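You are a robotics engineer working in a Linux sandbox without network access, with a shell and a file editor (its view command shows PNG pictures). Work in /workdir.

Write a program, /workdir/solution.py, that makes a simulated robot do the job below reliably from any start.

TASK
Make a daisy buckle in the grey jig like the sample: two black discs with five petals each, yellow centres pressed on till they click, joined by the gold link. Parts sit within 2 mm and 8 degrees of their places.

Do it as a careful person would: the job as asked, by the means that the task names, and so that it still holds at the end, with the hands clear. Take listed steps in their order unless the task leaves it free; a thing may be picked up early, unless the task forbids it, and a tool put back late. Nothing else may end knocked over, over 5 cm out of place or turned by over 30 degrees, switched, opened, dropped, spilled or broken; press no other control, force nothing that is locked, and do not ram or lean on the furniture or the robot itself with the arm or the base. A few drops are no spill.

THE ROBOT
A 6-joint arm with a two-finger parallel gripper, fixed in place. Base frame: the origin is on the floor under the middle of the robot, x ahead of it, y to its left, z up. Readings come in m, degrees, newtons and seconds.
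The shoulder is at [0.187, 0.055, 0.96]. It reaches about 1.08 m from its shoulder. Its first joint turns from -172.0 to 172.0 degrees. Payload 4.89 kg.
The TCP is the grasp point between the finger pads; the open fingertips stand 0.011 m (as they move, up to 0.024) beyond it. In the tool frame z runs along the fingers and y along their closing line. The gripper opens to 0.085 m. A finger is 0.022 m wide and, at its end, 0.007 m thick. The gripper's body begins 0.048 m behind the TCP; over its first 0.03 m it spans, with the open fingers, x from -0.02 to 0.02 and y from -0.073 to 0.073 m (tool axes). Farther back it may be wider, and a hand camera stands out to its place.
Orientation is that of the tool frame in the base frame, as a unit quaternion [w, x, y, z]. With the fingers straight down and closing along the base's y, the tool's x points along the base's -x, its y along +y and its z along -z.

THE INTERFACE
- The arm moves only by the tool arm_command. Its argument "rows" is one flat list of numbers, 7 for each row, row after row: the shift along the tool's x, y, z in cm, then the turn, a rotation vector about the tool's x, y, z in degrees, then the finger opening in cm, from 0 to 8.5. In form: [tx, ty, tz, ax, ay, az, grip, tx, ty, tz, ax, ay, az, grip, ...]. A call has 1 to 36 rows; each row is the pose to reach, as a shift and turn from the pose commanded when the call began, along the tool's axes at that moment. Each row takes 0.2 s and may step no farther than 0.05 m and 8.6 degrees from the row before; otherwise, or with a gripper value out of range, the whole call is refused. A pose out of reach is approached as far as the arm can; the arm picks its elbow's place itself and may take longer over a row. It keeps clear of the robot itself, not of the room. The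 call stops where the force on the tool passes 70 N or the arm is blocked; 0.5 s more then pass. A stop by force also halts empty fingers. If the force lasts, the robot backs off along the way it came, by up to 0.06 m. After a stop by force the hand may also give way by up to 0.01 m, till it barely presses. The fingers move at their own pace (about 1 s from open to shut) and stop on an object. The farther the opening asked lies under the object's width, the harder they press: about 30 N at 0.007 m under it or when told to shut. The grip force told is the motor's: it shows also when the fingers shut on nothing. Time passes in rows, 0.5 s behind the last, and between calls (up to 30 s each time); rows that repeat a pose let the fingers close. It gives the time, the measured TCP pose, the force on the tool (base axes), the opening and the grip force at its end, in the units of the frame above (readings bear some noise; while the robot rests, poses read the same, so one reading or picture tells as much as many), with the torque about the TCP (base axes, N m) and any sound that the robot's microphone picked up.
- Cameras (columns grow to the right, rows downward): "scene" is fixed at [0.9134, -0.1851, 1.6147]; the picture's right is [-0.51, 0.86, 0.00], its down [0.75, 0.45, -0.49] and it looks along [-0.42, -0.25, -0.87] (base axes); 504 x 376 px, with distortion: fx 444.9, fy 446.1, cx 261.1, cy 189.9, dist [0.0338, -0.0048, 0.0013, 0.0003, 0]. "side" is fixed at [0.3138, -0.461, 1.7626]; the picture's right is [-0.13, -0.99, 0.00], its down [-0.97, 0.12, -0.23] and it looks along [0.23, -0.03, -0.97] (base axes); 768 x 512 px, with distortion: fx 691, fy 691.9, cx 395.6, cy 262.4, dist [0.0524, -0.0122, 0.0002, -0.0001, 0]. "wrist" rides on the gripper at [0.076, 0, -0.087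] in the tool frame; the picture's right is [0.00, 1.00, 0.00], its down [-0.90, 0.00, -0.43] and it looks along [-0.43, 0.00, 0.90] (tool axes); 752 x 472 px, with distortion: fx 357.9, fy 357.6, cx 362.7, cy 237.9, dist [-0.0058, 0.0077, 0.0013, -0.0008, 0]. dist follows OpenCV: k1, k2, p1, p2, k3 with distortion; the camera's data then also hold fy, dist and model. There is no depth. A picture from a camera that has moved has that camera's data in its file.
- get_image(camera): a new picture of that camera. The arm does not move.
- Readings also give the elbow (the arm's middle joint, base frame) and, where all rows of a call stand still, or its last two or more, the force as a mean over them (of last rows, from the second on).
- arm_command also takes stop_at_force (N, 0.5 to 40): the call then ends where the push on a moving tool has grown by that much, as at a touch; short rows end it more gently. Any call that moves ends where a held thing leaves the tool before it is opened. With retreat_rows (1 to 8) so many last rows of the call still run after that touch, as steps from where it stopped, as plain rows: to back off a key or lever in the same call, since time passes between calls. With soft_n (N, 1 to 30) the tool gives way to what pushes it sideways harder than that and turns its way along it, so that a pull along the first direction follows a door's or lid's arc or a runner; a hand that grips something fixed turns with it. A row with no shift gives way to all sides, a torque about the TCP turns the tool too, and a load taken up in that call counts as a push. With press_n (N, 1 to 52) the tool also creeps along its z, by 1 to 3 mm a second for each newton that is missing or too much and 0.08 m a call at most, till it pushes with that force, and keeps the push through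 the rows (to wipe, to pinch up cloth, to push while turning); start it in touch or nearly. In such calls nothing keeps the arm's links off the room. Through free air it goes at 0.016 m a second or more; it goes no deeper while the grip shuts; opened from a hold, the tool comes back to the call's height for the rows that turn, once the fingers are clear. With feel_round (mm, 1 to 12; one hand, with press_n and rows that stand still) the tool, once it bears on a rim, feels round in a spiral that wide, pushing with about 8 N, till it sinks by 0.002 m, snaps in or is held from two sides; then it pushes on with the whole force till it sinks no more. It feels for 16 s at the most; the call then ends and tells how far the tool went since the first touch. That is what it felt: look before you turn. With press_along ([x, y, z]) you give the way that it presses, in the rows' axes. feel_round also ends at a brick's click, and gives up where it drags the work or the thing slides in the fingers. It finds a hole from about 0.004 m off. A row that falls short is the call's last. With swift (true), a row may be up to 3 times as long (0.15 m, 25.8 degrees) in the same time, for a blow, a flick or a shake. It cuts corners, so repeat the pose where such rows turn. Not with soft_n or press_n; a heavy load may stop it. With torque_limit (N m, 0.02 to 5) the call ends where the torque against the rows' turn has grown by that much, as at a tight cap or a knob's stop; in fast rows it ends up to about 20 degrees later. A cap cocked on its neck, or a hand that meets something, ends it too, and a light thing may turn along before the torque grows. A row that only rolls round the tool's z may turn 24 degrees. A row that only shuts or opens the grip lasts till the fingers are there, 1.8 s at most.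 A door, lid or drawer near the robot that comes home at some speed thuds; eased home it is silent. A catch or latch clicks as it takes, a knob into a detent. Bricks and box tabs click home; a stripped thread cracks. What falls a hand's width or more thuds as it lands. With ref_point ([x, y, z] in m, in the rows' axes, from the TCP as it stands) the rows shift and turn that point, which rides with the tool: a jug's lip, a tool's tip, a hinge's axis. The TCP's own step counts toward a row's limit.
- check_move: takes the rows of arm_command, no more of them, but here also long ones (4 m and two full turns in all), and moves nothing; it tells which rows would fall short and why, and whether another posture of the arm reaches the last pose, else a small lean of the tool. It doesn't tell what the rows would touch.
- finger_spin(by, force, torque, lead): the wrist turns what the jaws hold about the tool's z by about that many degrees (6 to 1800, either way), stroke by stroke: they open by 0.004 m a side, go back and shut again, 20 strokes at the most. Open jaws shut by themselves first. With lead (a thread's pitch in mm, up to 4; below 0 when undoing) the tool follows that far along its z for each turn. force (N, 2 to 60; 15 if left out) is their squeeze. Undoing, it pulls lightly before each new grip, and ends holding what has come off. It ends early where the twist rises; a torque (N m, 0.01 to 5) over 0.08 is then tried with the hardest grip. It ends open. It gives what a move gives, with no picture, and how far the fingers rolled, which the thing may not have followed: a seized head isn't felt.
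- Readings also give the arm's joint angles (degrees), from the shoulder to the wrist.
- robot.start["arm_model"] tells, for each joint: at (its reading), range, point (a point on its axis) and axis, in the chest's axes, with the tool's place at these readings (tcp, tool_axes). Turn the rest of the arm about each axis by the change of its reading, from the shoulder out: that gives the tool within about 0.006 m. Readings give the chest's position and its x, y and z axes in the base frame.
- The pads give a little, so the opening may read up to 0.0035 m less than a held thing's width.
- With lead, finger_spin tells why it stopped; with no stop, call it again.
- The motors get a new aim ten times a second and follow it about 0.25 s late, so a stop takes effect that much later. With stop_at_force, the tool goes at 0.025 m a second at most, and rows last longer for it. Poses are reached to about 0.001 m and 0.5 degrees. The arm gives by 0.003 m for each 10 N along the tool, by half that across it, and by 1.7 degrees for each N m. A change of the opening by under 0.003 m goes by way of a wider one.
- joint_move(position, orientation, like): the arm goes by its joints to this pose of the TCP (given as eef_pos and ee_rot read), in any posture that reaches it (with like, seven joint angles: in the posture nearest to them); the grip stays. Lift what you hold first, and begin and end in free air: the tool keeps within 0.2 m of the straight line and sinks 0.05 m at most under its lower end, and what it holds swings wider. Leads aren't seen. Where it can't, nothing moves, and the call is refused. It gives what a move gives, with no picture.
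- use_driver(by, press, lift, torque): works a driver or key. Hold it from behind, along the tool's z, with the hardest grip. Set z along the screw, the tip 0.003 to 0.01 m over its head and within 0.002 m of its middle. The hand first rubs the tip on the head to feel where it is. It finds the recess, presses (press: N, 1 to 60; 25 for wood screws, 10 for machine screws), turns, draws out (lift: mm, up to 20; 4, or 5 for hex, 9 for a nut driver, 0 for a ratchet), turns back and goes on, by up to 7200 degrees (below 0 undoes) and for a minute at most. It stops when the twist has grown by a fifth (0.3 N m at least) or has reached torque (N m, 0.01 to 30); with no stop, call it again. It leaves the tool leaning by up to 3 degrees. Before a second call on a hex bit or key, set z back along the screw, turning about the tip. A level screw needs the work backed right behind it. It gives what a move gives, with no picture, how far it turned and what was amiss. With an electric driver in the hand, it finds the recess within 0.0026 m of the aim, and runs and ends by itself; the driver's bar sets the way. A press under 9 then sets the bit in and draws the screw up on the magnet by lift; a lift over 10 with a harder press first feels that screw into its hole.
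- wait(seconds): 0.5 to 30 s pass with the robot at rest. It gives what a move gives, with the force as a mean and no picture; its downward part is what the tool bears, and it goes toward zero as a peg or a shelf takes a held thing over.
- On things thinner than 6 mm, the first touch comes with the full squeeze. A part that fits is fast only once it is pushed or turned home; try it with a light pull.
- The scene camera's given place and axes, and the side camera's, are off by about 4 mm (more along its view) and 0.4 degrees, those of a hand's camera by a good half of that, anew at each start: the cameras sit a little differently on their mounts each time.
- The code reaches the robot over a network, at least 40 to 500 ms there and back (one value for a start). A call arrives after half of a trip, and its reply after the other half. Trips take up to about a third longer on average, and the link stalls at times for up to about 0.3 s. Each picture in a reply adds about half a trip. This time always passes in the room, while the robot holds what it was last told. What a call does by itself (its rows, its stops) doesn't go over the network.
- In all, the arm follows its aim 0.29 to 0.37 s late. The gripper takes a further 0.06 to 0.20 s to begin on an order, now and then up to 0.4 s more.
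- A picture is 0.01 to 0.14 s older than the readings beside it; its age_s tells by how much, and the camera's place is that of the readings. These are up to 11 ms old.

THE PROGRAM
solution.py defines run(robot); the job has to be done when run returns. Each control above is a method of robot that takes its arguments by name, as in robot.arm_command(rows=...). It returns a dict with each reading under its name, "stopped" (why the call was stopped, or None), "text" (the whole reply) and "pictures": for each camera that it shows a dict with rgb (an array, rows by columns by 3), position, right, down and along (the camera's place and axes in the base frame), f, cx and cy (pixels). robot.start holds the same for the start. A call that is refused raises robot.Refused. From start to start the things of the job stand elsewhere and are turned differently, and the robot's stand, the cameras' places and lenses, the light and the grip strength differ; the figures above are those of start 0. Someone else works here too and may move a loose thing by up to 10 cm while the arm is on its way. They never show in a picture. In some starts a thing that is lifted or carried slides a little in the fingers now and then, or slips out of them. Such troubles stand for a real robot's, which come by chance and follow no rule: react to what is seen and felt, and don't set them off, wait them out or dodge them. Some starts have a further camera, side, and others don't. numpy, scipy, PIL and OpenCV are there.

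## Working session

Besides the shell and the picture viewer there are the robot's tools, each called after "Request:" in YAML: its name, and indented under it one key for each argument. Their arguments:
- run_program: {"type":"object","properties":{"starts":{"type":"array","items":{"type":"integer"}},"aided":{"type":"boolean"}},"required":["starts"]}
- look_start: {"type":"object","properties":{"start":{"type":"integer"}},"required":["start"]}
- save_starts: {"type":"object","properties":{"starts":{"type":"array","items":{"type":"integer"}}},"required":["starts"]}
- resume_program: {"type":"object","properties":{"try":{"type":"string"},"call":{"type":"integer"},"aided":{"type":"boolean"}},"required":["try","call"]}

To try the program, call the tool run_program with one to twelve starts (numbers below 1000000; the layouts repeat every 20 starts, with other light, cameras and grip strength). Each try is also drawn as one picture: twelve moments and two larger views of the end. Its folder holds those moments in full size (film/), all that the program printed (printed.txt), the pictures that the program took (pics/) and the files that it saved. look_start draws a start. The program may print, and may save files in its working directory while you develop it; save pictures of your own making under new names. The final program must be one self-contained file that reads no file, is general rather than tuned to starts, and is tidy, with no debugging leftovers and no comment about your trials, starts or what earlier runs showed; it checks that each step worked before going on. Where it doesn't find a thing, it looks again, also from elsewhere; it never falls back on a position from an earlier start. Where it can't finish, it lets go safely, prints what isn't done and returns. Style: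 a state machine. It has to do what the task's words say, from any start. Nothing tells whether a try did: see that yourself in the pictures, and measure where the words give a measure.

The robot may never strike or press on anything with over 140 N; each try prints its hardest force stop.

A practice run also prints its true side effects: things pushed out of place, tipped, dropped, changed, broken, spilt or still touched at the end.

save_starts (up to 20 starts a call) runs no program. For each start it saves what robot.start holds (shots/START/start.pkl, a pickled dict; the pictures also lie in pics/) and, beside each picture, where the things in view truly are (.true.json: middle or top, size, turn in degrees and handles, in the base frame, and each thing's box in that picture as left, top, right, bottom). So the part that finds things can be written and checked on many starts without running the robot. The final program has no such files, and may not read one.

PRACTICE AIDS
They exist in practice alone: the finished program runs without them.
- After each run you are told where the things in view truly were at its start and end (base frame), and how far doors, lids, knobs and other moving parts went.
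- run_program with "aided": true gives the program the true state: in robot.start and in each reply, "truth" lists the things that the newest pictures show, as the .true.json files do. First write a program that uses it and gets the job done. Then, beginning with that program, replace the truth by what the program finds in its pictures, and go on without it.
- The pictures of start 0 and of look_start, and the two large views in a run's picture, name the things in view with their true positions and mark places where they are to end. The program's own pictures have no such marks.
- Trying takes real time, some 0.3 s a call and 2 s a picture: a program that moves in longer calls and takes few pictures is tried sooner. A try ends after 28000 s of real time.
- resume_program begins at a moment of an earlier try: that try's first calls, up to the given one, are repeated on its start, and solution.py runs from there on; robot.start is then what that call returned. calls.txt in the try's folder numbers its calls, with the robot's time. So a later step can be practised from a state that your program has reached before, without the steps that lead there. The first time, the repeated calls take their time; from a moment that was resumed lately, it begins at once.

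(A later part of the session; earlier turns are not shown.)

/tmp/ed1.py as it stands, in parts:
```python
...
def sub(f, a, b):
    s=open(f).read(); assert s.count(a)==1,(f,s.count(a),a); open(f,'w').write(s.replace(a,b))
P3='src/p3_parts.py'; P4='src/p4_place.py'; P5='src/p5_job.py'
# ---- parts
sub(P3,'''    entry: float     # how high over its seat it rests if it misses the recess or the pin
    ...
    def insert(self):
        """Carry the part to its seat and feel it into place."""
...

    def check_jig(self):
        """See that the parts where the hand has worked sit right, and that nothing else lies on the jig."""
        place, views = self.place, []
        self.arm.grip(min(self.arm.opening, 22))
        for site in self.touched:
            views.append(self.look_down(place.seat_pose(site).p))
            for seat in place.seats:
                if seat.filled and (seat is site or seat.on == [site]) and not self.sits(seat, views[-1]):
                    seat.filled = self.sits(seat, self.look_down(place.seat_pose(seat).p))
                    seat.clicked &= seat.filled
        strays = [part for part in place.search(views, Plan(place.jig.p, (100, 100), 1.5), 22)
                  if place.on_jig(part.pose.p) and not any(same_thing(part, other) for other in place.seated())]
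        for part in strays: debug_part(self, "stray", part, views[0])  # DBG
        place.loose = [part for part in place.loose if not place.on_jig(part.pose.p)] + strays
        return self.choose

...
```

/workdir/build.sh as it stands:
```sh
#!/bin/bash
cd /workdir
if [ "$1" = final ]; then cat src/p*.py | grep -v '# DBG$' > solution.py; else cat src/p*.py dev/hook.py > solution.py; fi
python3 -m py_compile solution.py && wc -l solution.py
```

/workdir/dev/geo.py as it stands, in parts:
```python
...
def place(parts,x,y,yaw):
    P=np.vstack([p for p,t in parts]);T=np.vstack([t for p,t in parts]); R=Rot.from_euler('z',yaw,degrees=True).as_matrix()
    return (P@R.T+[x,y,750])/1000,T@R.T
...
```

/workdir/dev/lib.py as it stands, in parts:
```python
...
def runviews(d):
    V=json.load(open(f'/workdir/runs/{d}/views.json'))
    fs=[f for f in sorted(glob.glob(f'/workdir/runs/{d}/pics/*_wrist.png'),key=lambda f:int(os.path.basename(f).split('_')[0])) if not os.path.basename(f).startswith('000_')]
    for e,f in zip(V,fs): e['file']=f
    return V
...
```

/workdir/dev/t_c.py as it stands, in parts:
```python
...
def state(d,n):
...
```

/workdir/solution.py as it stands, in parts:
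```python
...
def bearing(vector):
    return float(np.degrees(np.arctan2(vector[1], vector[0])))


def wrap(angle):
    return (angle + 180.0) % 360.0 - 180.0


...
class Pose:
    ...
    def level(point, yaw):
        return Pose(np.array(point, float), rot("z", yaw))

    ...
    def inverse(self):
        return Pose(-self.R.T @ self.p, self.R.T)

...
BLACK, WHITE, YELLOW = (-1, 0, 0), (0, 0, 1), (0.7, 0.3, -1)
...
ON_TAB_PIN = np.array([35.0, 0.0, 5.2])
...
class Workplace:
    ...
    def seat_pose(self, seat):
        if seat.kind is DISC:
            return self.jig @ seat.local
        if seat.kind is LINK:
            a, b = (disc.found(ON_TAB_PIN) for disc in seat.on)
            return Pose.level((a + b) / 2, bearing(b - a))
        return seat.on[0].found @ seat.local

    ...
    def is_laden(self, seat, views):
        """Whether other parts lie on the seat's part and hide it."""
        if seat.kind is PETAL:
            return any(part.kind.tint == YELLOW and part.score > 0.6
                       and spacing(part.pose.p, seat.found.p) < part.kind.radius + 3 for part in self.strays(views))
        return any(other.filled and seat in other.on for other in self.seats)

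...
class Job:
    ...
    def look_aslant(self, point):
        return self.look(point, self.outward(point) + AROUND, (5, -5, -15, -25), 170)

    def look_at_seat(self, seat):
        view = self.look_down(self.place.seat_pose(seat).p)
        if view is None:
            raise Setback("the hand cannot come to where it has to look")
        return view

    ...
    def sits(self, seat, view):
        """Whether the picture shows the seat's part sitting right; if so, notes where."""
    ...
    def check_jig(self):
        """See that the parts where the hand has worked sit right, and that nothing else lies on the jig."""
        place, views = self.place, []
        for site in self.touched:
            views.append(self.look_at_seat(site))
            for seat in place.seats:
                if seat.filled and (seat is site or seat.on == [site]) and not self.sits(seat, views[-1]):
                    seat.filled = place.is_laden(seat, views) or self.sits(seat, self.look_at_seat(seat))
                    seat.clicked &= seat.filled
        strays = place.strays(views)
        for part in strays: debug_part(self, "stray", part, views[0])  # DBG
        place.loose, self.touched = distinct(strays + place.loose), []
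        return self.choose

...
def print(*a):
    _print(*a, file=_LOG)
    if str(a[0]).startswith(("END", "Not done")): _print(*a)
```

View /workdir/v/a.png

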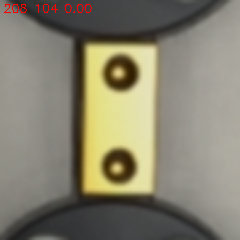

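```bash
cd /workdir && python3 - <<'E'
exec(open('/tmp/ed1.py').read().split('# ---- parts')[0])
sub(P4,'''            return Pose.level((a + b) / 2, bearing(b - a))
''','''            askew = wrap(bearing(a - b) - self.jig.yaw)      # the holes have enough play to take up half of this
            return Pose.level((a + b) / 2, self.jig.yaw + np.clip(askew / 2, -3, 3))
''')
sub(P5,'''                    seat.filled = place.is_laden(seat, views) or self.sits(seat, self.look_at_seat(seat))
''','''                    seat.filled = place.is_laden(seat, views) or self.sits_after_all(seat)
''')
sub(P5,'''    def check_jig(self):
''','''    def sits_after_all(self, seat):
        """Look at a doubtful part again: from straight above, and aslant if a reflection may have bleached it."""
        if self.sits(seat, self.look_at_seat(seat)):
            return True
        view = self.look_aslant(seat.found.p) if seat.kind.tint == YELLOW else None
        return view is not None and self.sits(seat, view)

    def check_jig(self):
''')
E
cat > dev/t_lk.py <<'E'
import sys; sys.path.insert(0,'/workdir/dev')
from t_c import *
for d in ('024_start211','024_start210','024_start201'):
    V,W,PL=state(d,len(runviews(d))-4)
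    s=W.seats[-1]; P=W.seat_pose(s); a,b=(x.found(ON_TAB_PIN) for x in s.on)
    print(d,'jig',round(W.jig.yaw,1),'pins',round(bearing(a-b),1),'aim',round(P.yaw,1),P.inverse()(np.array([a,b]))[:,:2].ravel())
E
python3 dev/t_lk.py && python3 dev/t_lies.py 024211 | tail -3 && ./build.sh final && cp solution.py sol_025.py && awk 'length>120' solution.py; grep -n -i 'debug\|DBG\|open(' solution.py
```

```text
024_start211 jig 89.9 pins 95.7 aim 92.8 [ 8.12  0.41 -8.12 -0.41]
024_start210 jig 90.0 pins 87.2 aim 88.6 [ 8.21 -0.2  -8.21  0.2 ]
024_start201 jig 89.9 pins 91.1 aim 90.5 [ 8.57  0.09 -8.57 -0.09]
1646 solution.py
Traceback (most recent call last):
  File "/workdir/dev/t_lies.py", line 29, in <module>
    if o.startswith('DOWN') and lie!='upright': o+=f'(roll {PL.rolling(q) and PL.rolling(q).grasp.cost:.1f})'
                                                           ^^^^^^^^^^^^^^^^^^^^^^^^^^^^^^^^^^^^^^^^^^^^^^^^
TypeError: unsupported format string passed to NoneType.__format__
```

```bash
cd /workdir && cmp solution.py sol_025.py && wc -l solution.py && grep -n "DBG\|open(" solution.py | head; ls
```

```text
1646 solution.py
__pycache__
build.sh
dev
pics
runs
shots
sol_019.py
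sol_020.py
sol_021.py
sol_022.py
sol_023.py
sol_024.py
sol_025.py
solution.py
src
src_old1
src_old2
src_old3
src_old4
start0
tr.py
v
```

Request:
run_program:
  starts: [212,213,214,215,216,217,218,219,220,221,222,223]

```text
start 212: the program ran to its end; ended at 804 s after 458 calls; force stops 0; side effects: none; picture: runs/025_start212/film.png
truly, at the start (base frame, m): black buckle disc middle [0.638, -0.54, 0.757], turned -141.0 degrees; white petal middle [0.618, -0.117, 0.761], turned 81.0 degrees; white petal middle [0.565, -0.22, 0.755], turned -172.0 degrees; white petal middle [0.613, -0.214, 0.761], turned 20.0 degrees; white petal middle [0.632, -0.337, 0.755], turned 107.0 degrees; white petal middle [0.756, -0.079, 0.755], turned -99.0 degrees; black buckle disc middle [0.734, -0.574, 0.757], turned -80.0 degrees; white petal middle [0.658, -0.177, 0.761], turned 5.0 degrees; white petal middle [0.658, -0.22, 0.761], turned 87.0 degrees; white petal middle [0.66, -0.385, 0.755], turned -169.0 degrees; white petal middle [0.749, -0.03, 0.755], turned -144.0 degrees; white petal middle [0.772, -0.165, 0.761], turned -28.0 degrees; gold link middle [0.607, -0.451, 0.754], turned -57.0 degrees; yellow daisy centre middle [0.738, -0.209, 0.762], turned -167.0 degrees; yellow daisy centre middle [0.787, -0.214, 0.756], turned -70.0 degrees; petal tile middle [0.691, -0.197, 0.753], turned -92.0 degrees
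truly, at the end (base frame, m): black buckle disc middle [0.735, -0.372, 0.765], turned -90.0 degrees; white petal middle [0.724, -0.439, 0.769], turned 127.0 degrees; white petal middle [0.735, -0.47, 0.769], turned -90.0 degrees; white petal middle [0.736, -0.35, 0.769], turned 90.0 degrees; white petal middle [0.752, -0.361, 0.769], turned 19.0 degrees; white petal middle [0.751, -0.458, 0.769], turned -18.0 degrees; black buckle disc middle [0.735, -0.448, 0.765], turned 90.0 degrees; white petal middle [0.719, -0.459, 0.769], turned -162.0 degrees; white petal middle [0.719, -0.362, 0.769], turned 163.0 degrees; white petal middle [0.744, -0.439, 0.769], turned 54.0 degrees; white petal middle [0.746, -0.38, 0.769], turned -54.0 degrees; white petal middle [0.725, -0.38, 0.769], turned -125.0 degrees; gold link middle [0.735, -0.41, 0.767], turned -93.0 degrees; yellow daisy centre middle [0.735, -0.367, 0.773], turned -165.0 degrees; yellow daisy centre middle [0.735, -0.453, 0.773], turned -74.0 degrees; dial middle [0.855, -0.595, 0.798], turned to 0.0 degrees (shut 0.0, open 355.0)
truly, parts that move: dial turns from 0 (shut) to 355 (open) degrees: 0 at the start, 0 to 0 on the way, 0 at the end
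The buckle is assembled.

start 213: the program ran to its end; ended at 1074 s after 596 calls; force stops 0; side effects: none; picture: runs/025_start213/film.png
truly, at the start (base frame, m): black buckle disc middle [0.602, -0.569, 0.757], turned 95.0 degrees; white petal middle [0.535, -0.106, 0.755], turned -106.0 degrees; white petal middle [0.587, -0.166, 0.761], turned -7.0 degrees; white petal middle [0.587, -0.214, 0.761], turned 10.0 degrees; white petal middle [0.579, -0.338, 0.755], turned 115.0 degrees; white petal middle [0.667, -0.022, 0.755], turned 77.0 degrees; black buckle disc middle [0.687, -0.58, 0.757], turned -70.0 degrees; white petal middle [0.626, -0.138, 0.761], turned 122.0 degrees; white petal middle [0.639, -0.214, 0.761], turned 13.0 degrees; white petal middle [0.639, -0.262, 0.761], turned 11.0 degrees; white petal middle [0.702, -0.077, 0.755], turned -170.0 degrees; white petal middle [0.754, -0.154, 0.755], turned -4.0 degrees; gold link middle [0.583, -0.393, 0.754], turned 79.0 degrees; yellow daisy centre middle [0.692, -0.214, 0.762], turned 90.0 degrees; yellow daisy centre middle [0.658, -0.3, 0.756], turned 48.0 degrees; petal tile middle [0.64, -0.19, 0.753], turned -89.0 degrees
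truly, at the end (base frame, m): black buckle disc middle [0.685, -0.373, 0.765], turned -89.0 degrees; white petal middle [0.695, -0.381, 0.769], turned -54.0 degrees; white petal middle [0.676, -0.381, 0.769], turned -125.0 degrees; white petal middle [0.668, -0.458, 0.769], turned -161.0 degrees; white petal middle [0.695, -0.438, 0.769], turned 55.0 degrees; white petal middle [0.701, -0.362, 0.769], turned 19.0 degrees; black buckle disc middle [0.685, -0.447, 0.765], turned 91.0 degrees; white petal middle [0.685, -0.35, 0.769], turned 92.0 degrees; white petal middle [0.669, -0.363, 0.769], turned 163.0 degrees; white petal middle [0.675, -0.439, 0.769], turned 127.0 degrees; white petal middle [0.685, -0.469, 0.769], turned -89.0 degrees; white petal middle [0.702, -0.457, 0.769], turned -17.0 degrees; gold link middle [0.685, -0.41, 0.767], turned 88.0 degrees; yellow daisy centre middle [0.685, -0.367, 0.773], turned 76.0 degrees; yellow daisy centre middle [0.685, -0.452, 0.773], turned 29.0 degrees; rinse glass middle [0.838, -0.49, 0.796], turned 90.0 degrees
truly, parts that move: dial turns from 0 (shut) to 355 (open) degrees: 0 at the start, 0 to 0 on the way, 0 at the end
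The buckle is assembled.

start 214: the program ran to its end; ended at 714 s after 518 calls; force stops 0; side effects: none; picture: runs/025_start214/film.png
truly, at the start (base frame, m): black buckle disc middle [0.633, -0.523, 0.757], turned -91.0 degrees; white petal middle [0.657, -0.029, 0.755], turned -51.0 degrees; white petal middle [0.569, -0.143, 0.755], turned 140.0 degrees; white petal middle [0.592, -0.306, 0.755], turned 177.0 degrees; white petal middle [0.597, -0.28, 0.755], turned 98.0 degrees; white petal middle [0.714, -0.112, 0.761], turned 121.0 degrees; black buckle disc middle [0.737, -0.585, 0.757], turned -83.0 degrees; white petal middle [0.689, -0.166, 0.761], turned 2.0 degrees; white petal middle [0.674, -0.243, 0.761], turned -57.0 degrees; white petal middle [0.711, -0.296, 0.758], turned 52.0 degrees; white petal middle [0.718, -0.023, 0.755], turned -71.0 degrees; white petal middle [0.764, -0.165, 0.761], turned 90.0 degrees; gold link middle [0.585, -0.407, 0.754], turned 105.0 degrees; yellow daisy centre middle [0.751, -0.208, 0.762], turned 144.0 degrees; yellow daisy centre middle [0.766, -0.263, 0.762], turned -172.0 degrees; petal tile middle [0.69, -0.19, 0.753], turned -88.0 degrees
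truly, at the end (base frame, m): black buckle disc middle [0.735, -0.447, 0.765], turned 90.0 degrees; white petal middle [0.745, -0.38, 0.769], turned -55.0 degrees; white petal middle [0.735, -0.35, 0.769], turned 88.0 degrees; white petal middle [0.751, -0.361, 0.769], turned 16.0 degrees; white petal middle [0.744, -0.439, 0.769], turned 54.0 degrees; white petal middle [0.725, -0.439, 0.769], turned 126.0 degrees; black buckle disc middle [0.735, -0.372, 0.765], turned -90.0 degrees; white petal middle [0.718, -0.458, 0.769], turned -162.0 degrees; white petal middle [0.724, -0.38, 0.769], turned -127.0 degrees; white petal middle [0.734, -0.47, 0.769], turned -90.0 degrees; white petal middle [0.75, -0.458, 0.769], turned -18.0 degrees; white petal middle [0.719, -0.361, 0.769], turned 162.0 degrees; gold link middle [0.734, -0.409, 0.767], turned 91.0 degrees; yellow daisy centre middle [0.735, -0.367, 0.773], turned 143.0 degrees; yellow daisy centre middle [0.735, -0.452, 0.773], turned -159.0 degrees; dial middle [0.855, -0.595, 0.798], turned to 0.0 degrees (shut 0.0, open 355.0)
truly, parts that move: dial turns from 0 (shut) to 355 (open) degrees: 0 at the start, 0 to 0 on the way, 0 at the end
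The buckle is assembled.

start 215: the program ran to its end; ended at 746 s after 512 calls; force stops 0; side effects: none; picture: runs/025_start215/film.png
truly, at the start (base frame, m): black buckle disc middle [0.564, -0.635, 0.757], turned -43.0 degrees; white petal middle [0.692, -0.134, 0.755], turned -81.0 degrees; white petal middle [0.559, -0.305, 0.761], turned 139.0 degrees; white petal middle [0.524, -0.457, 0.755], turned 6.0 degrees; white petal middle [0.587, -0.412, 0.761], turned 18.0 degrees; white petal middle [0.627, -0.25, 0.761], turned -139.0 degrees; black buckle disc middle [0.681, -0.729, 0.757], turned -93.0 degrees; white petal middle [0.659, -0.291, 0.761], turned 23.0 degrees; white petal middle [0.639, -0.364, 0.761], turned 13.0 degrees; white petal middle [0.65, -0.448, 0.755], turned -167.0 degrees; white petal middle [0.69, -0.199, 0.755], turned -126.0 degrees; white petal middle [0.753, -0.239, 0.755], turned 87.0 degrees; gold link middle [0.582, -0.476, 0.754], turned -33.0 degrees; yellow daisy centre middle [0.75, -0.39, 0.756], turned 148.0 degrees; yellow daisy centre middle [0.692, -0.412, 0.762], turned 90.0 degrees; petal tile middle [0.64, -0.34, 0.753], turned -88.0 degrees
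truly, at the end (base frame, m): black buckle disc middle [0.685, -0.523, 0.765], turned -89.0 degrees; white petal middle [0.702, -0.608, 0.769], turned -20.0 degrees; white petal middle [0.67, -0.608, 0.769], turned -163.0 degrees; white petal middle [0.701, -0.512, 0.769], turned 19.0 degrees; white petal middle [0.676, -0.59, 0.769], turned 126.0 degrees; white petal middle [0.686, -0.62, 0.769], turned -92.0 degrees; black buckle disc middle [0.686, -0.597, 0.765], turned 90.0 degrees; white petal middle [0.685, -0.501, 0.769], turned 90.0 degrees; white petal middle [0.675, -0.532, 0.769], turned -125.0 degrees; white petal middle [0.669, -0.512, 0.769], turned 163.0 degrees; white petal middle [0.696, -0.531, 0.769], turned -53.0 degrees; white petal middle [0.696, -0.59, 0.769], turned 53.0 degrees; gold link middle [0.685, -0.56, 0.767], turned -90.0 degrees; yellow daisy centre middle [0.685, -0.518, 0.773], turned 166.0 degrees; yellow daisy centre middle [0.686, -0.603, 0.773], turned 90.0 degrees; dial middle [0.805, -0.745, 0.798], turned to 0.0 degrees (shut 0.0, open 355.0)
truly, parts that move: dial turns from 0 (shut) to 355 (open) degrees: 0 at the start, 0 to 0 on the way, 0 at the end
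Setback: the petal has gone from its place
The buckle is assembled.

start 216: the program ran to its end; ended at 709 s after 541 calls; force stops 0; side effects: none; picture: runs/025_start216/film.png
truly, at the start (base frame, m): black buckle disc middle [0.444, -0.776, 0.757], turned 173.0 degrees; white petal middle [0.427, -0.245, 0.755], turned -51.0 degrees; white petal middle [0.487, -0.266, 0.761], turned -7.0 degrees; white petal middle [0.428, -0.305, 0.755], turned 128.0 degrees; white petal middle [0.476, -0.427, 0.755], turned 75.0 degrees; white petal middle [0.527, -0.202, 0.761], turned -118.0 degrees; black buckle disc middle [0.56, -0.665, 0.757], turned 58.0 degrees; white petal middle [0.52, -0.265, 0.761], turned -56.0 degrees; white petal middle [0.539, -0.314, 0.761], turned 13.0 degrees; white petal middle [0.512, -0.367, 0.761], turned -126.0 degrees; white petal middle [0.572, -0.2, 0.761], turned -64.0 degrees; white petal middle [0.655, -0.312, 0.755], turned 44.0 degrees; gold link middle [0.458, -0.486, 0.754], turned 67.0 degrees; yellow daisy centre middle [0.609, -0.292, 0.762], turned -145.0 degrees; yellow daisy centre middle [0.633, -0.351, 0.756], turned -95.0 degrees
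truly, at the end (base frame, m): black buckle disc middle [0.585, -0.472, 0.765], turned -90.0 degrees; white petal middle [0.585, -0.569, 0.769], turned -89.0 degrees; white petal middle [0.569, -0.557, 0.769], turned -162.0 degrees; white petal middle [0.568, -0.461, 0.769], turned 161.0 degrees; white petal middle [0.594, -0.539, 0.769], turned 55.0 degrees; white petal middle [0.601, -0.557, 0.769], turned -17.0 degrees; black buckle disc middle [0.585, -0.547, 0.765], turned 90.0 degrees; white petal middle [0.584, -0.449, 0.769], turned 90.0 degrees; white petal middle [0.594, -0.48, 0.769], turned -54.0 degrees; white petal middle [0.574, -0.48, 0.769], turned -126.0 degrees; white petal middle [0.574, -0.539, 0.769], turned 126.0 degrees; white petal middle [0.601, -0.461, 0.769], turned 17.0 degrees; gold link middle [0.585, -0.51, 0.767], turned 89.0 degrees; yellow daisy centre middle [0.585, -0.552, 0.773], turned -159.0 degrees; yellow daisy centre middle [0.584, -0.466, 0.773], turned 163.0 degrees; dial middle [0.705, -0.695, 0.798], turned to 0.0 degrees (shut 0.0, open 355.0)
truly, parts that move: dial turns from 0 (shut) to 355 (open) degrees: 0 at the start, 0 to 0 on the way, 0 at the end
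Setback: a move was stopped: the held thing left the tool; the commanded pose is now the measured one
The buckle is assembled.

start 217: the program ran to its end; ended at 684 s after 514 calls; force stops 0; side effects: none; picture: runs/025_start217/film.png
truly, at the start (base frame, m): black buckle disc middle [0.563, -0.498, 0.757], turned -66.0 degrees; white petal middle [0.675, 0.059, 0.755], turned -107.0 degrees; white petal middle [0.601, -0.107, 0.761], turned -139.0 degrees; white petal middle [0.523, -0.183, 0.755], turned -144.0 degrees; white petal middle [0.578, -0.228, 0.761], turned 161.0 degrees; white petal middle [0.532, -0.051, 0.755], turned 27.0 degrees; black buckle disc middle [0.683, -0.501, 0.757], turned 18.0 degrees; white petal middle [0.646, -0.129, 0.761], turned 3.0 degrees; white petal middle [0.647, -0.177, 0.761], turned 14.0 degrees; white petal middle [0.656, -0.217, 0.761], turned 98.0 degrees; white petal middle [0.657, -0.003, 0.755], turned 85.0 degrees; white petal middle [0.743, -0.122, 0.755], turned -163.0 degrees; gold link middle [0.568, -0.303, 0.754], turned 176.0 degrees; yellow daisy centre middle [0.719, -0.191, 0.762], turned 100.0 degrees; yellow daisy centre middle [0.692, -0.242, 0.762], turned 51.0 degrees; petal tile middle [0.648, -0.153, 0.753], turned -88.0 degrees
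truly, at the end (base frame, m): black buckle disc middle [0.685, -0.398, 0.765], turned 91.0 degrees; white petal middle [0.701, -0.408, 0.769], turned -16.0 degrees; white petal middle [0.668, -0.311, 0.769], turned 161.0 degrees; white petal middle [0.685, -0.421, 0.769], turned -88.0 degrees; white petal middle [0.684, -0.3, 0.769], turned 88.0 degrees; white petal middle [0.695, -0.39, 0.769], turned 56.0 degrees; black buckle disc middle [0.685, -0.322, 0.765], turned -90.0 degrees; white petal middle [0.675, -0.39, 0.769], turned 127.0 degrees; white petal middle [0.694, -0.331, 0.769], turned -55.0 degrees; white petal middle [0.675, -0.33, 0.769], turned -127.0 degrees; white petal middle [0.701, -0.312, 0.769], turned 16.0 degrees; white petal middle [0.67, -0.409, 0.769], turned -160.0 degrees; gold link middle [0.684, -0.36, 0.767], turned 90.0 degrees; yellow daisy centre middle [0.685, -0.403, 0.773], turned 103.0 degrees; yellow daisy centre middle [0.685, -0.317, 0.773], turned 34.0 degrees; rinse glass middle [0.838, -0.44, 0.796], turned 90.0 degrees
truly, parts that move: dial turns from 0 (shut) to 355 (open) degrees: 0 at the start, 0 to 0 on the way, 0 at the end
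Setback: the petal has slid in the fingers
Setback: the petal has slid in the fingers
The buckle is assembled.

start 218: the program ran to its end; ended at 1020 s after 749 calls; force stops 0; side effects: none; picture: runs/025_start218/film.png
truly, at the start (base frame, m): black buckle disc middle [0.424, -0.533, 0.757], turned 9.0 degrees; white petal middle [0.381, -0.12, 0.755], turned -31.0 degrees; white petal middle [0.376, -0.236, 0.755], turned -166.0 degrees; white petal middle [0.431, -0.224, 0.761], turned 13.0 degrees; white petal middle [0.434, -0.272, 0.761], turned 21.0 degrees; white petal middle [0.587, -0.039, 0.755], turned -171.0 degrees; black buckle disc middle [0.524, -0.567, 0.757], turned -63.0 degrees; white petal middle [0.49, -0.185, 0.761], turned 140.0 degrees; white petal middle [0.483, -0.221, 0.761], turned 16.0 degrees; white petal middle [0.492, -0.294, 0.761], turned -160.0 degrees; white petal middle [0.545, -0.046, 0.755], turned -11.0 degrees; white petal middle [0.571, -0.156, 0.755], turned 94.0 degrees; gold link middle [0.44, -0.397, 0.754], turned -122.0 degrees; yellow daisy centre middle [0.608, -0.204, 0.756], turned 179.0 degrees; yellow daisy centre middle [0.611, -0.236, 0.756], turned -109.0 degrees; bead jar lid middle [0.65, -0.302, 0.816], turned 82.0 degrees
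truly, at the end (base frame, m): black buckle disc middle [0.534, -0.448, 0.765], turned 90.0 degrees; white petal middle [0.545, -0.38, 0.769], turned -54.0 degrees; white petal middle [0.55, -0.361, 0.769], turned 19.0 degrees; white petal middle [0.535, -0.47, 0.769], turned -91.0 degrees; white petal middle [0.534, -0.349, 0.769], turned 89.0 degrees; white petal middle [0.518, -0.458, 0.769], turned -160.0 degrees; black buckle disc middle [0.535, -0.372, 0.765], turned -90.0 degrees; white petal middle [0.525, -0.439, 0.769], turned 127.0 degrees; white petal middle [0.544, -0.439, 0.769], turned 55.0 degrees; white petal middle [0.519, -0.361, 0.769], turned 162.0 degrees; white petal middle [0.551, -0.458, 0.769], turned -18.0 degrees; white petal middle [0.525, -0.38, 0.769], turned -126.0 degrees; gold link middle [0.534, -0.41, 0.767], turned -90.0 degrees; yellow daisy centre middle [0.534, -0.453, 0.773], turned 165.0 degrees; yellow daisy centre middle [0.535, -0.367, 0.773], turned -48.0 degrees; dial middle [0.655, -0.595, 0.798], turned to 0.0 degrees (shut 0.0, open 355.0)
truly, parts that move: dial turns from 0 (shut) to 355 (open) degrees: 0 at the start, 0 to 0 on the way, 0 at the end
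Setback: a turn was stopped: stopped in row 4: the held thing left the tool; the commanded pose is now the measured one
Setback: the petal has gone from its place
The buckle is assembled.

start 219: the program ran to its end; ended at 936 s after 663 calls; force stops 0; side effects: none; picture: runs/025_start219/film.png
truly, at the start (base frame, m): black buckle disc middle [0.472, -0.543, 0.757], turned -42.0 degrees; white petal middle [0.491, -0.021, 0.755], turned 60.0 degrees; white petal middle [0.537, -0.166, 0.761], turned -7.0 degrees; white petal middle [0.501, -0.225, 0.755], turned -87.0 degrees; white petal middle [0.506, -0.333, 0.755], turned -24.0 degrees; white petal middle [0.49, -0.061, 0.755], turned -90.0 degrees; black buckle disc middle [0.61, -0.576, 0.757], turned -86.0 degrees; white petal middle [0.589, -0.166, 0.761], turned 2.0 degrees; white petal middle [0.606, -0.217, 0.761], turned -49.0 degrees; white petal middle [0.604, -0.288, 0.761], turned 70.0 degrees; white petal middle [0.712, -0.047, 0.755], turned 8.0 degrees; white petal middle [0.702, -0.133, 0.755], turned -159.0 degrees; gold link middle [0.485, -0.43, 0.754], turned 42.0 degrees; yellow daisy centre middle [0.642, -0.214, 0.762], turned 90.0 degrees; yellow daisy centre middle [0.736, -0.369, 0.756], turned -97.0 degrees; petal tile middle [0.59, -0.19, 0.753], turned -88.0 degrees
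truly, at the end (base frame, m): black buckle disc middle [0.635, -0.448, 0.765], turned 90.0 degrees; white petal middle [0.619, -0.363, 0.769], turned 163.0 degrees; white petal middle [0.635, -0.47, 0.769], turned -90.0 degrees; white petal middle [0.625, -0.381, 0.769], turned -126.0 degrees; white petal middle [0.651, -0.362, 0.769], turned 18.0 degrees; white petal middle [0.625, -0.44, 0.769], turned 127.0 degrees; black buckle disc middle [0.635, -0.373, 0.765], turned -90.0 degrees; white petal middle [0.645, -0.381, 0.769], turned -54.0 degrees; white petal middle [0.619, -0.458, 0.769], turned -162.0 degrees; white petal middle [0.645, -0.44, 0.769], turned 55.0 degrees; white petal middle [0.635, -0.351, 0.769], turned 90.0 degrees; white petal middle [0.652, -0.458, 0.769], turned -17.0 degrees; gold link middle [0.635, -0.411, 0.767], turned 91.0 degrees; yellow daisy centre middle [0.635, -0.368, 0.773], turned 90.0 degrees; yellow daisy centre middle [0.635, -0.453, 0.773], turned -101.0 degrees; rinse glass middle [0.788, -0.49, 0.796], turned 90.0 degrees
truly, parts that move: dial turns from 0 (shut) to 355 (open) degrees: 0 at the start, 0 to 0 on the way, 0 at the end
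Setback: a move was stopped: the held thing left the tool; the commanded pose is now the measured one
Setback: the disc does not go into its place
Setback: a move was stopped: the held thing left the tool; the commanded pose is now the measured one
The buckle is assembled.

start 220: the program ran to its end; ended at 682 s after 526 calls; force stops 0; side effects: none; picture: runs/025_start220/film.png
truly, at the start (base frame, m): black buckle disc middle [0.539, -0.584, 0.757], turned -16.0 degrees; white petal middle [0.517, -0.172, 0.761], turned 140.0 degrees; white petal middle [0.498, -0.246, 0.761], turned 128.0 degrees; white petal middle [0.505, -0.294, 0.761], turned 32.0 degrees; white petal middle [0.48, -0.4, 0.755], turned -38.0 degrees; white petal middle [0.549, -0.144, 0.761], turned 14.0 degrees; black buckle disc middle [0.636, -0.62, 0.757], turned -90.0 degrees; white petal middle [0.555, -0.192, 0.761], turned 10.0 degrees; white petal middle [0.585, -0.268, 0.761], turned 90.0 degrees; white petal middle [0.554, -0.378, 0.755], turned 41.0 degrees; white petal middle [0.695, -0.182, 0.755], turned 151.0 degrees; white petal middle [0.694, -0.229, 0.755], turned 90.0 degrees; gold link middle [0.477, -0.482, 0.754], turned 128.0 degrees; yellow daisy centre middle [0.707, -0.264, 0.756], turned 98.0 degrees; yellow daisy centre middle [0.628, -0.348, 0.756], turned -2.0 degrees; petal tile middle [0.559, -0.216, 0.753], turned -81.0 degrees
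truly, at the end (base frame, m): black buckle disc middle [0.635, -0.422, 0.765], turned -91.0 degrees; white petal middle [0.625, -0.489, 0.769], turned 126.0 degrees; white petal middle [0.619, -0.508, 0.769], turned -161.0 degrees; white petal middle [0.625, -0.43, 0.769], turned -128.0 degrees; white petal middle [0.651, -0.508, 0.769], turned -17.0 degrees; white petal middle [0.645, -0.489, 0.769], turned 54.0 degrees; black buckle disc middle [0.635, -0.498, 0.765], turned 90.0 degrees; white petal middle [0.635, -0.52, 0.769], turned -90.0 degrees; white petal middle [0.636, -0.4, 0.769], turned 88.0 degrees; white petal middle [0.652, -0.412, 0.769], turned 17.0 degrees; white petal middle [0.619, -0.411, 0.769], turned 160.0 degrees; white petal middle [0.645, -0.43, 0.769], turned -55.0 degrees; gold link middle [0.635, -0.459, 0.767], turned 91.0 degrees; yellow daisy centre middle [0.635, -0.503, 0.773], turned 84.0 degrees; yellow daisy centre middle [0.635, -0.416, 0.773], turned 11.0 degrees; rinse glass middle [0.788, -0.54, 0.796], turned 90.0 degrees
truly, parts that move: dial turns from 0 (shut) to 355 (open) degrees: 0 at the start, 0 to 0 on the way, 0 at the end
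Setback: the fingers did not get hold of the petal
The buckle is assembled.

start 221: the program ran to its end; ended at 634 s after 445 calls; force stops 0; side effects: none; picture: runs/025_start221/film.png
truly, at the start (base frame, m): black buckle disc middle [0.521, -0.636, 0.757], turned -180.0 degrees; white petal middle [0.594, -0.089, 0.755], turned -107.0 degrees; white petal middle [0.47, -0.172, 0.755], turned -157.0 degrees; white petal middle [0.473, -0.27, 0.755], turned 84.0 degrees; white petal middle [0.478, -0.436, 0.755], turned 15.0 degrees; white petal middle [0.638, -0.106, 0.755], turned 146.0 degrees; black buckle disc middle [0.619, -0.62, 0.757], turned -78.0 degrees; white petal middle [0.599, -0.226, 0.761], turned 8.0 degrees; white petal middle [0.604, -0.274, 0.761], turned 19.0 degrees; white petal middle [0.608, -0.322, 0.761], turned 16.0 degrees; white petal middle [0.665, -0.176, 0.761], turned -151.0 degrees; white petal middle [0.651, -0.222, 0.761], turned 9.0 degrees; gold link middle [0.525, -0.515, 0.754], turned 96.0 degrees; yellow daisy centre middle [0.701, -0.257, 0.756], turned -168.0 degrees; yellow daisy centre middle [0.707, -0.471, 0.756], turned 19.0 degrees; petal tile middle [0.602, -0.25, 0.753], turned -83.0 degrees
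truly, at the end (base frame, m): black buckle disc middle [0.635, -0.423, 0.765], turned -90.0 degrees; white petal middle [0.65, -0.508, 0.769], turned -17.0 degrees; white petal middle [0.645, -0.431, 0.769], turned -54.0 degrees; white petal middle [0.635, -0.52, 0.769], turned -89.0 degrees; white petal middle [0.644, -0.489, 0.769], turned 54.0 degrees; white petal middle [0.651, -0.412, 0.769], turned 16.0 degrees; black buckle disc middle [0.634, -0.498, 0.765], turned 90.0 degrees; white petal middle [0.625, -0.489, 0.769], turned 126.0 degrees; white petal middle [0.635, -0.4, 0.769], turned 88.0 degrees; white petal middle [0.618, -0.508, 0.769], turned -162.0 degrees; white petal middle [0.624, -0.431, 0.769], turned -127.0 degrees; white petal middle [0.619, -0.412, 0.769], turned 161.0 degrees; gold link middle [0.635, -0.461, 0.767], turned 91.0 degrees; yellow daisy centre middle [0.634, -0.503, 0.773], turned -166.0 degrees; yellow daisy centre middle [0.635, -0.417, 0.773], turned 33.0 degrees; rinse glass middle [0.788, -0.54, 0.796], turned 90.0 degrees
truly, parts that move: dial turns from 0 (shut) to 355 (open) degrees: 0 at the start, 0 to 0 on the way, 0 at the end
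The buckle is assembled.

start 222: the program ran to its end; ended at 772 s after 557 calls; force stops 0; side effects: none; picture: runs/025_start222/film.png
truly, at the start (base frame, m): black buckle disc middle [0.452, -0.666, 0.757], turned 22.0 degrees; white petal middle [0.458, -0.187, 0.758], turned -59.0 degrees; white petal middle [0.425, -0.302, 0.755], turned 131.0 degrees; white petal middle [0.425, -0.416, 0.755], turned 127.0 degrees; white petal middle [0.464, -0.396, 0.759], turned -73.0 degrees; white petal middle [0.519, -0.151, 0.755], turned 77.0 degrees; black buckle disc middle [0.565, -0.661, 0.757], turned -74.0 degrees; white petal middle [0.539, -0.266, 0.761], turned 2.0 degrees; white petal middle [0.539, -0.314, 0.761], turned 13.0 degrees; white petal middle [0.531, -0.375, 0.761], turned -172.0 degrees; white petal middle [0.658, -0.193, 0.755], turned 98.0 degrees; white petal middle [0.591, -0.266, 0.761], turned 4.0 degrees; gold link middle [0.467, -0.449, 0.754], turned 122.0 degrees; yellow daisy centre middle [0.64, -0.292, 0.756], turned -38.0 degrees; yellow daisy centre middle [0.624, -0.365, 0.762], turned 82.0 degrees
truly, at the end (base frame, m): black buckle disc middle [0.585, -0.472, 0.765], turned -90.0 degrees; white petal middle [0.6, -0.559, 0.769], turned -20.0 degrees; white petal middle [0.568, -0.461, 0.769], turned 162.0 degrees; white petal middle [0.585, -0.449, 0.769], turned 91.0 degrees; white petal middle [0.569, -0.559, 0.769], turned -164.0 degrees; white petal middle [0.6, -0.461, 0.769], turned 19.0 degrees; black buckle disc middle [0.585, -0.548, 0.765], turned 89.0 degrees; white petal middle [0.585, -0.57, 0.769], turned -91.0 degrees; white petal middle [0.576, -0.54, 0.769], turned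 125.0 degrees; white petal middle [0.595, -0.48, 0.769], turned -50.0 degrees; white petal middle [0.595, -0.54, 0.769], turned 51.0 degrees; white petal middle [0.575, -0.479, 0.769], turned -126.0 degrees; gold link middle [0.585, -0.51, 0.767], turned 92.0 degrees; yellow daisy centre middle [0.585, -0.466, 0.773], turned -54.0 degrees; yellow daisy centre middle [0.585, -0.553, 0.773], turned 97.0 degrees; dial middle [0.705, -0.695, 0.798], turned to 0.0 degrees (shut 0.0, open 355.0)
truly, parts that move: dial turns from 0 (shut) to 355 (open) degrees: 0 at the start, 0 to 0 on the way, 0 at the end
Setback: the petal has gone from its place
The buckle is assembled.

start 223: the program ran to its end; ended at 716 s after 541 calls; force stops 0; side effects: none; picture: runs/025_start223/film.png
truly, at the start (base frame, m): black buckle disc middle [0.535, -0.546, 0.757], turned -10.0 degrees; white petal middle [0.475, -0.114, 0.755], turned -64.0 degrees; white petal middle [0.537, -0.166, 0.761], turned -7.0 degrees; white petal middle [0.483, -0.256, 0.755], turned -7.0 degrees; white petal middle [0.47, -0.316, 0.755], turned -21.0 degrees; white petal middle [0.589, -0.118, 0.761], turned 7.0 degrees; black buckle disc middle [0.632, -0.575, 0.757], turned -74.0 degrees; white petal middle [0.589, -0.166, 0.761], turned 2.0 degrees; white petal middle [0.589, -0.214, 0.761], turned 13.0 degrees; white petal middle [0.565, -0.311, 0.755], turned -14.0 degrees; white petal middle [0.567, -0.034, 0.755], turned -143.0 degrees; white petal middle [0.701, -0.175, 0.755], turned -84.0 degrees; gold link middle [0.554, -0.348, 0.754], turned -54.0 degrees; yellow daisy centre middle [0.627, -0.213, 0.762], turned -41.0 degrees; yellow daisy centre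 middle [0.608, -0.289, 0.762], turned 134.0 degrees; gift box lid middle [0.765, 0.075, 0.756], turned 76.0 degrees
truly, at the end (base frame, m): black buckle disc middle [0.635, -0.372, 0.765], turned -90.0 degrees; white petal middle [0.645, -0.38, 0.769], turned -55.0 degrees; white petal middle [0.619, -0.459, 0.769], turned -161.0 degrees; white petal middle [0.635, -0.35, 0.769], turned 89.0 degrees; white petal middle [0.651, -0.362, 0.769], turned 16.0 degrees; white petal middle [0.635, -0.47, 0.769], turned -89.0 degrees; black buckle disc middle [0.635, -0.448, 0.765], turned 90.0 degrees; white petal middle [0.624, -0.439, 0.769], turned 127.0 degrees; white petal middle [0.625, -0.38, 0.769], turned -126.0 degrees; white petal middle [0.619, -0.361, 0.769], turned 161.0 degrees; white petal middle [0.651, -0.459, 0.769], turned -17.0 degrees; white petal middle [0.644, -0.44, 0.769], turned 55.0 degrees; gold link middle [0.634, -0.41, 0.767], turned -92.0 degrees; yellow daisy centre middle [0.635, -0.453, 0.773], turned -25.0 degrees; yellow daisy centre middle [0.635, -0.367, 0.773], turned 134.0 degrees; rinse glass middle [0.788, -0.49, 0.796], turned 90.0 degrees
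truly, parts that move: dial turns from 0 (shut) to 355 (open) degrees: 0 at the start, 0 to 0 on the way, 0 at the end
The buckle is assembled.
```

```bash
cd /workdir && ls runs/025_start219 && head -5 runs/025_start219/calls.txt && for s in 212 213 214 215 216 217 218 219 220 221 222 223; do echo "== $s: $(grep -ci click runs/025_start$s/calls.txt) click lines; $(grep -ci thud runs/025_start$s/calls.txt) thud; $(grep -c 'left the tool' runs/025_start$s/calls.txt) left"; cat runs/025_start$s/printed.txt; done
```

```text
calls.txt
film
film.png
pics
printed.txt
solution.py
1 0.2 s get_image
2 2.8 s arm_command
3 5.5 s joint_move
4 5.7 s get_image
5 7.4 s joint_move
== 212: 0 click lines; 0 thud; 0 left
The buckle is assembled.
== 213: 0 click lines; 0 thud; 0 left
The buckle is assembled.
== 214: 0 click lines; 0 thud; 0 left
The buckle is assembled.
== 215: 0 click lines; 0 thud; 0 left
Setback: the petal has gone from its place
The buckle is assembled.
== 216: 0 click lines; 0 thud; 0 left
Setback: a move was stopped: the held thing left the tool; the commanded pose is now the measured one
The buckle is assembled.
== 217: 0 click lines; 0 thud; 0 left
Setback: the petal has slid in the fingers
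Setback: the petal has slid in the fingers
The buckle is assembled.
== 218: 0 click lines; 0 thud; 0 left
Setback: a turn was stopped: stopped in row 4: the held thing left the tool; the commanded pose is now the measured one
Setback: the petal has gone from its place
The buckle is assembled.
== 219: 0 click lines; 0 thud; 0 left
Setback: a move was stopped: the held thing left the tool; the commanded pose is now the measured one
Setback: the disc does not go into its place
Setback: a move was stopped: the held thing left the tool; the commanded pose is now the measured one
The buckle is assembled.
== 220: 0 click lines; 0 thud; 0 left
Setback: the fingers did not get hold of the petal
The buckle is assembled.
== 221: 0 click lines; 0 thud; 0 left
The buckle is assembled.
== 222: 0 click lines; 0 thud; 0 left
Setback: the petal has gone from its place
The buckle is assembled.
== 223: 0 click lines; 0 thud; 0 left
The buckle is assembled.
```

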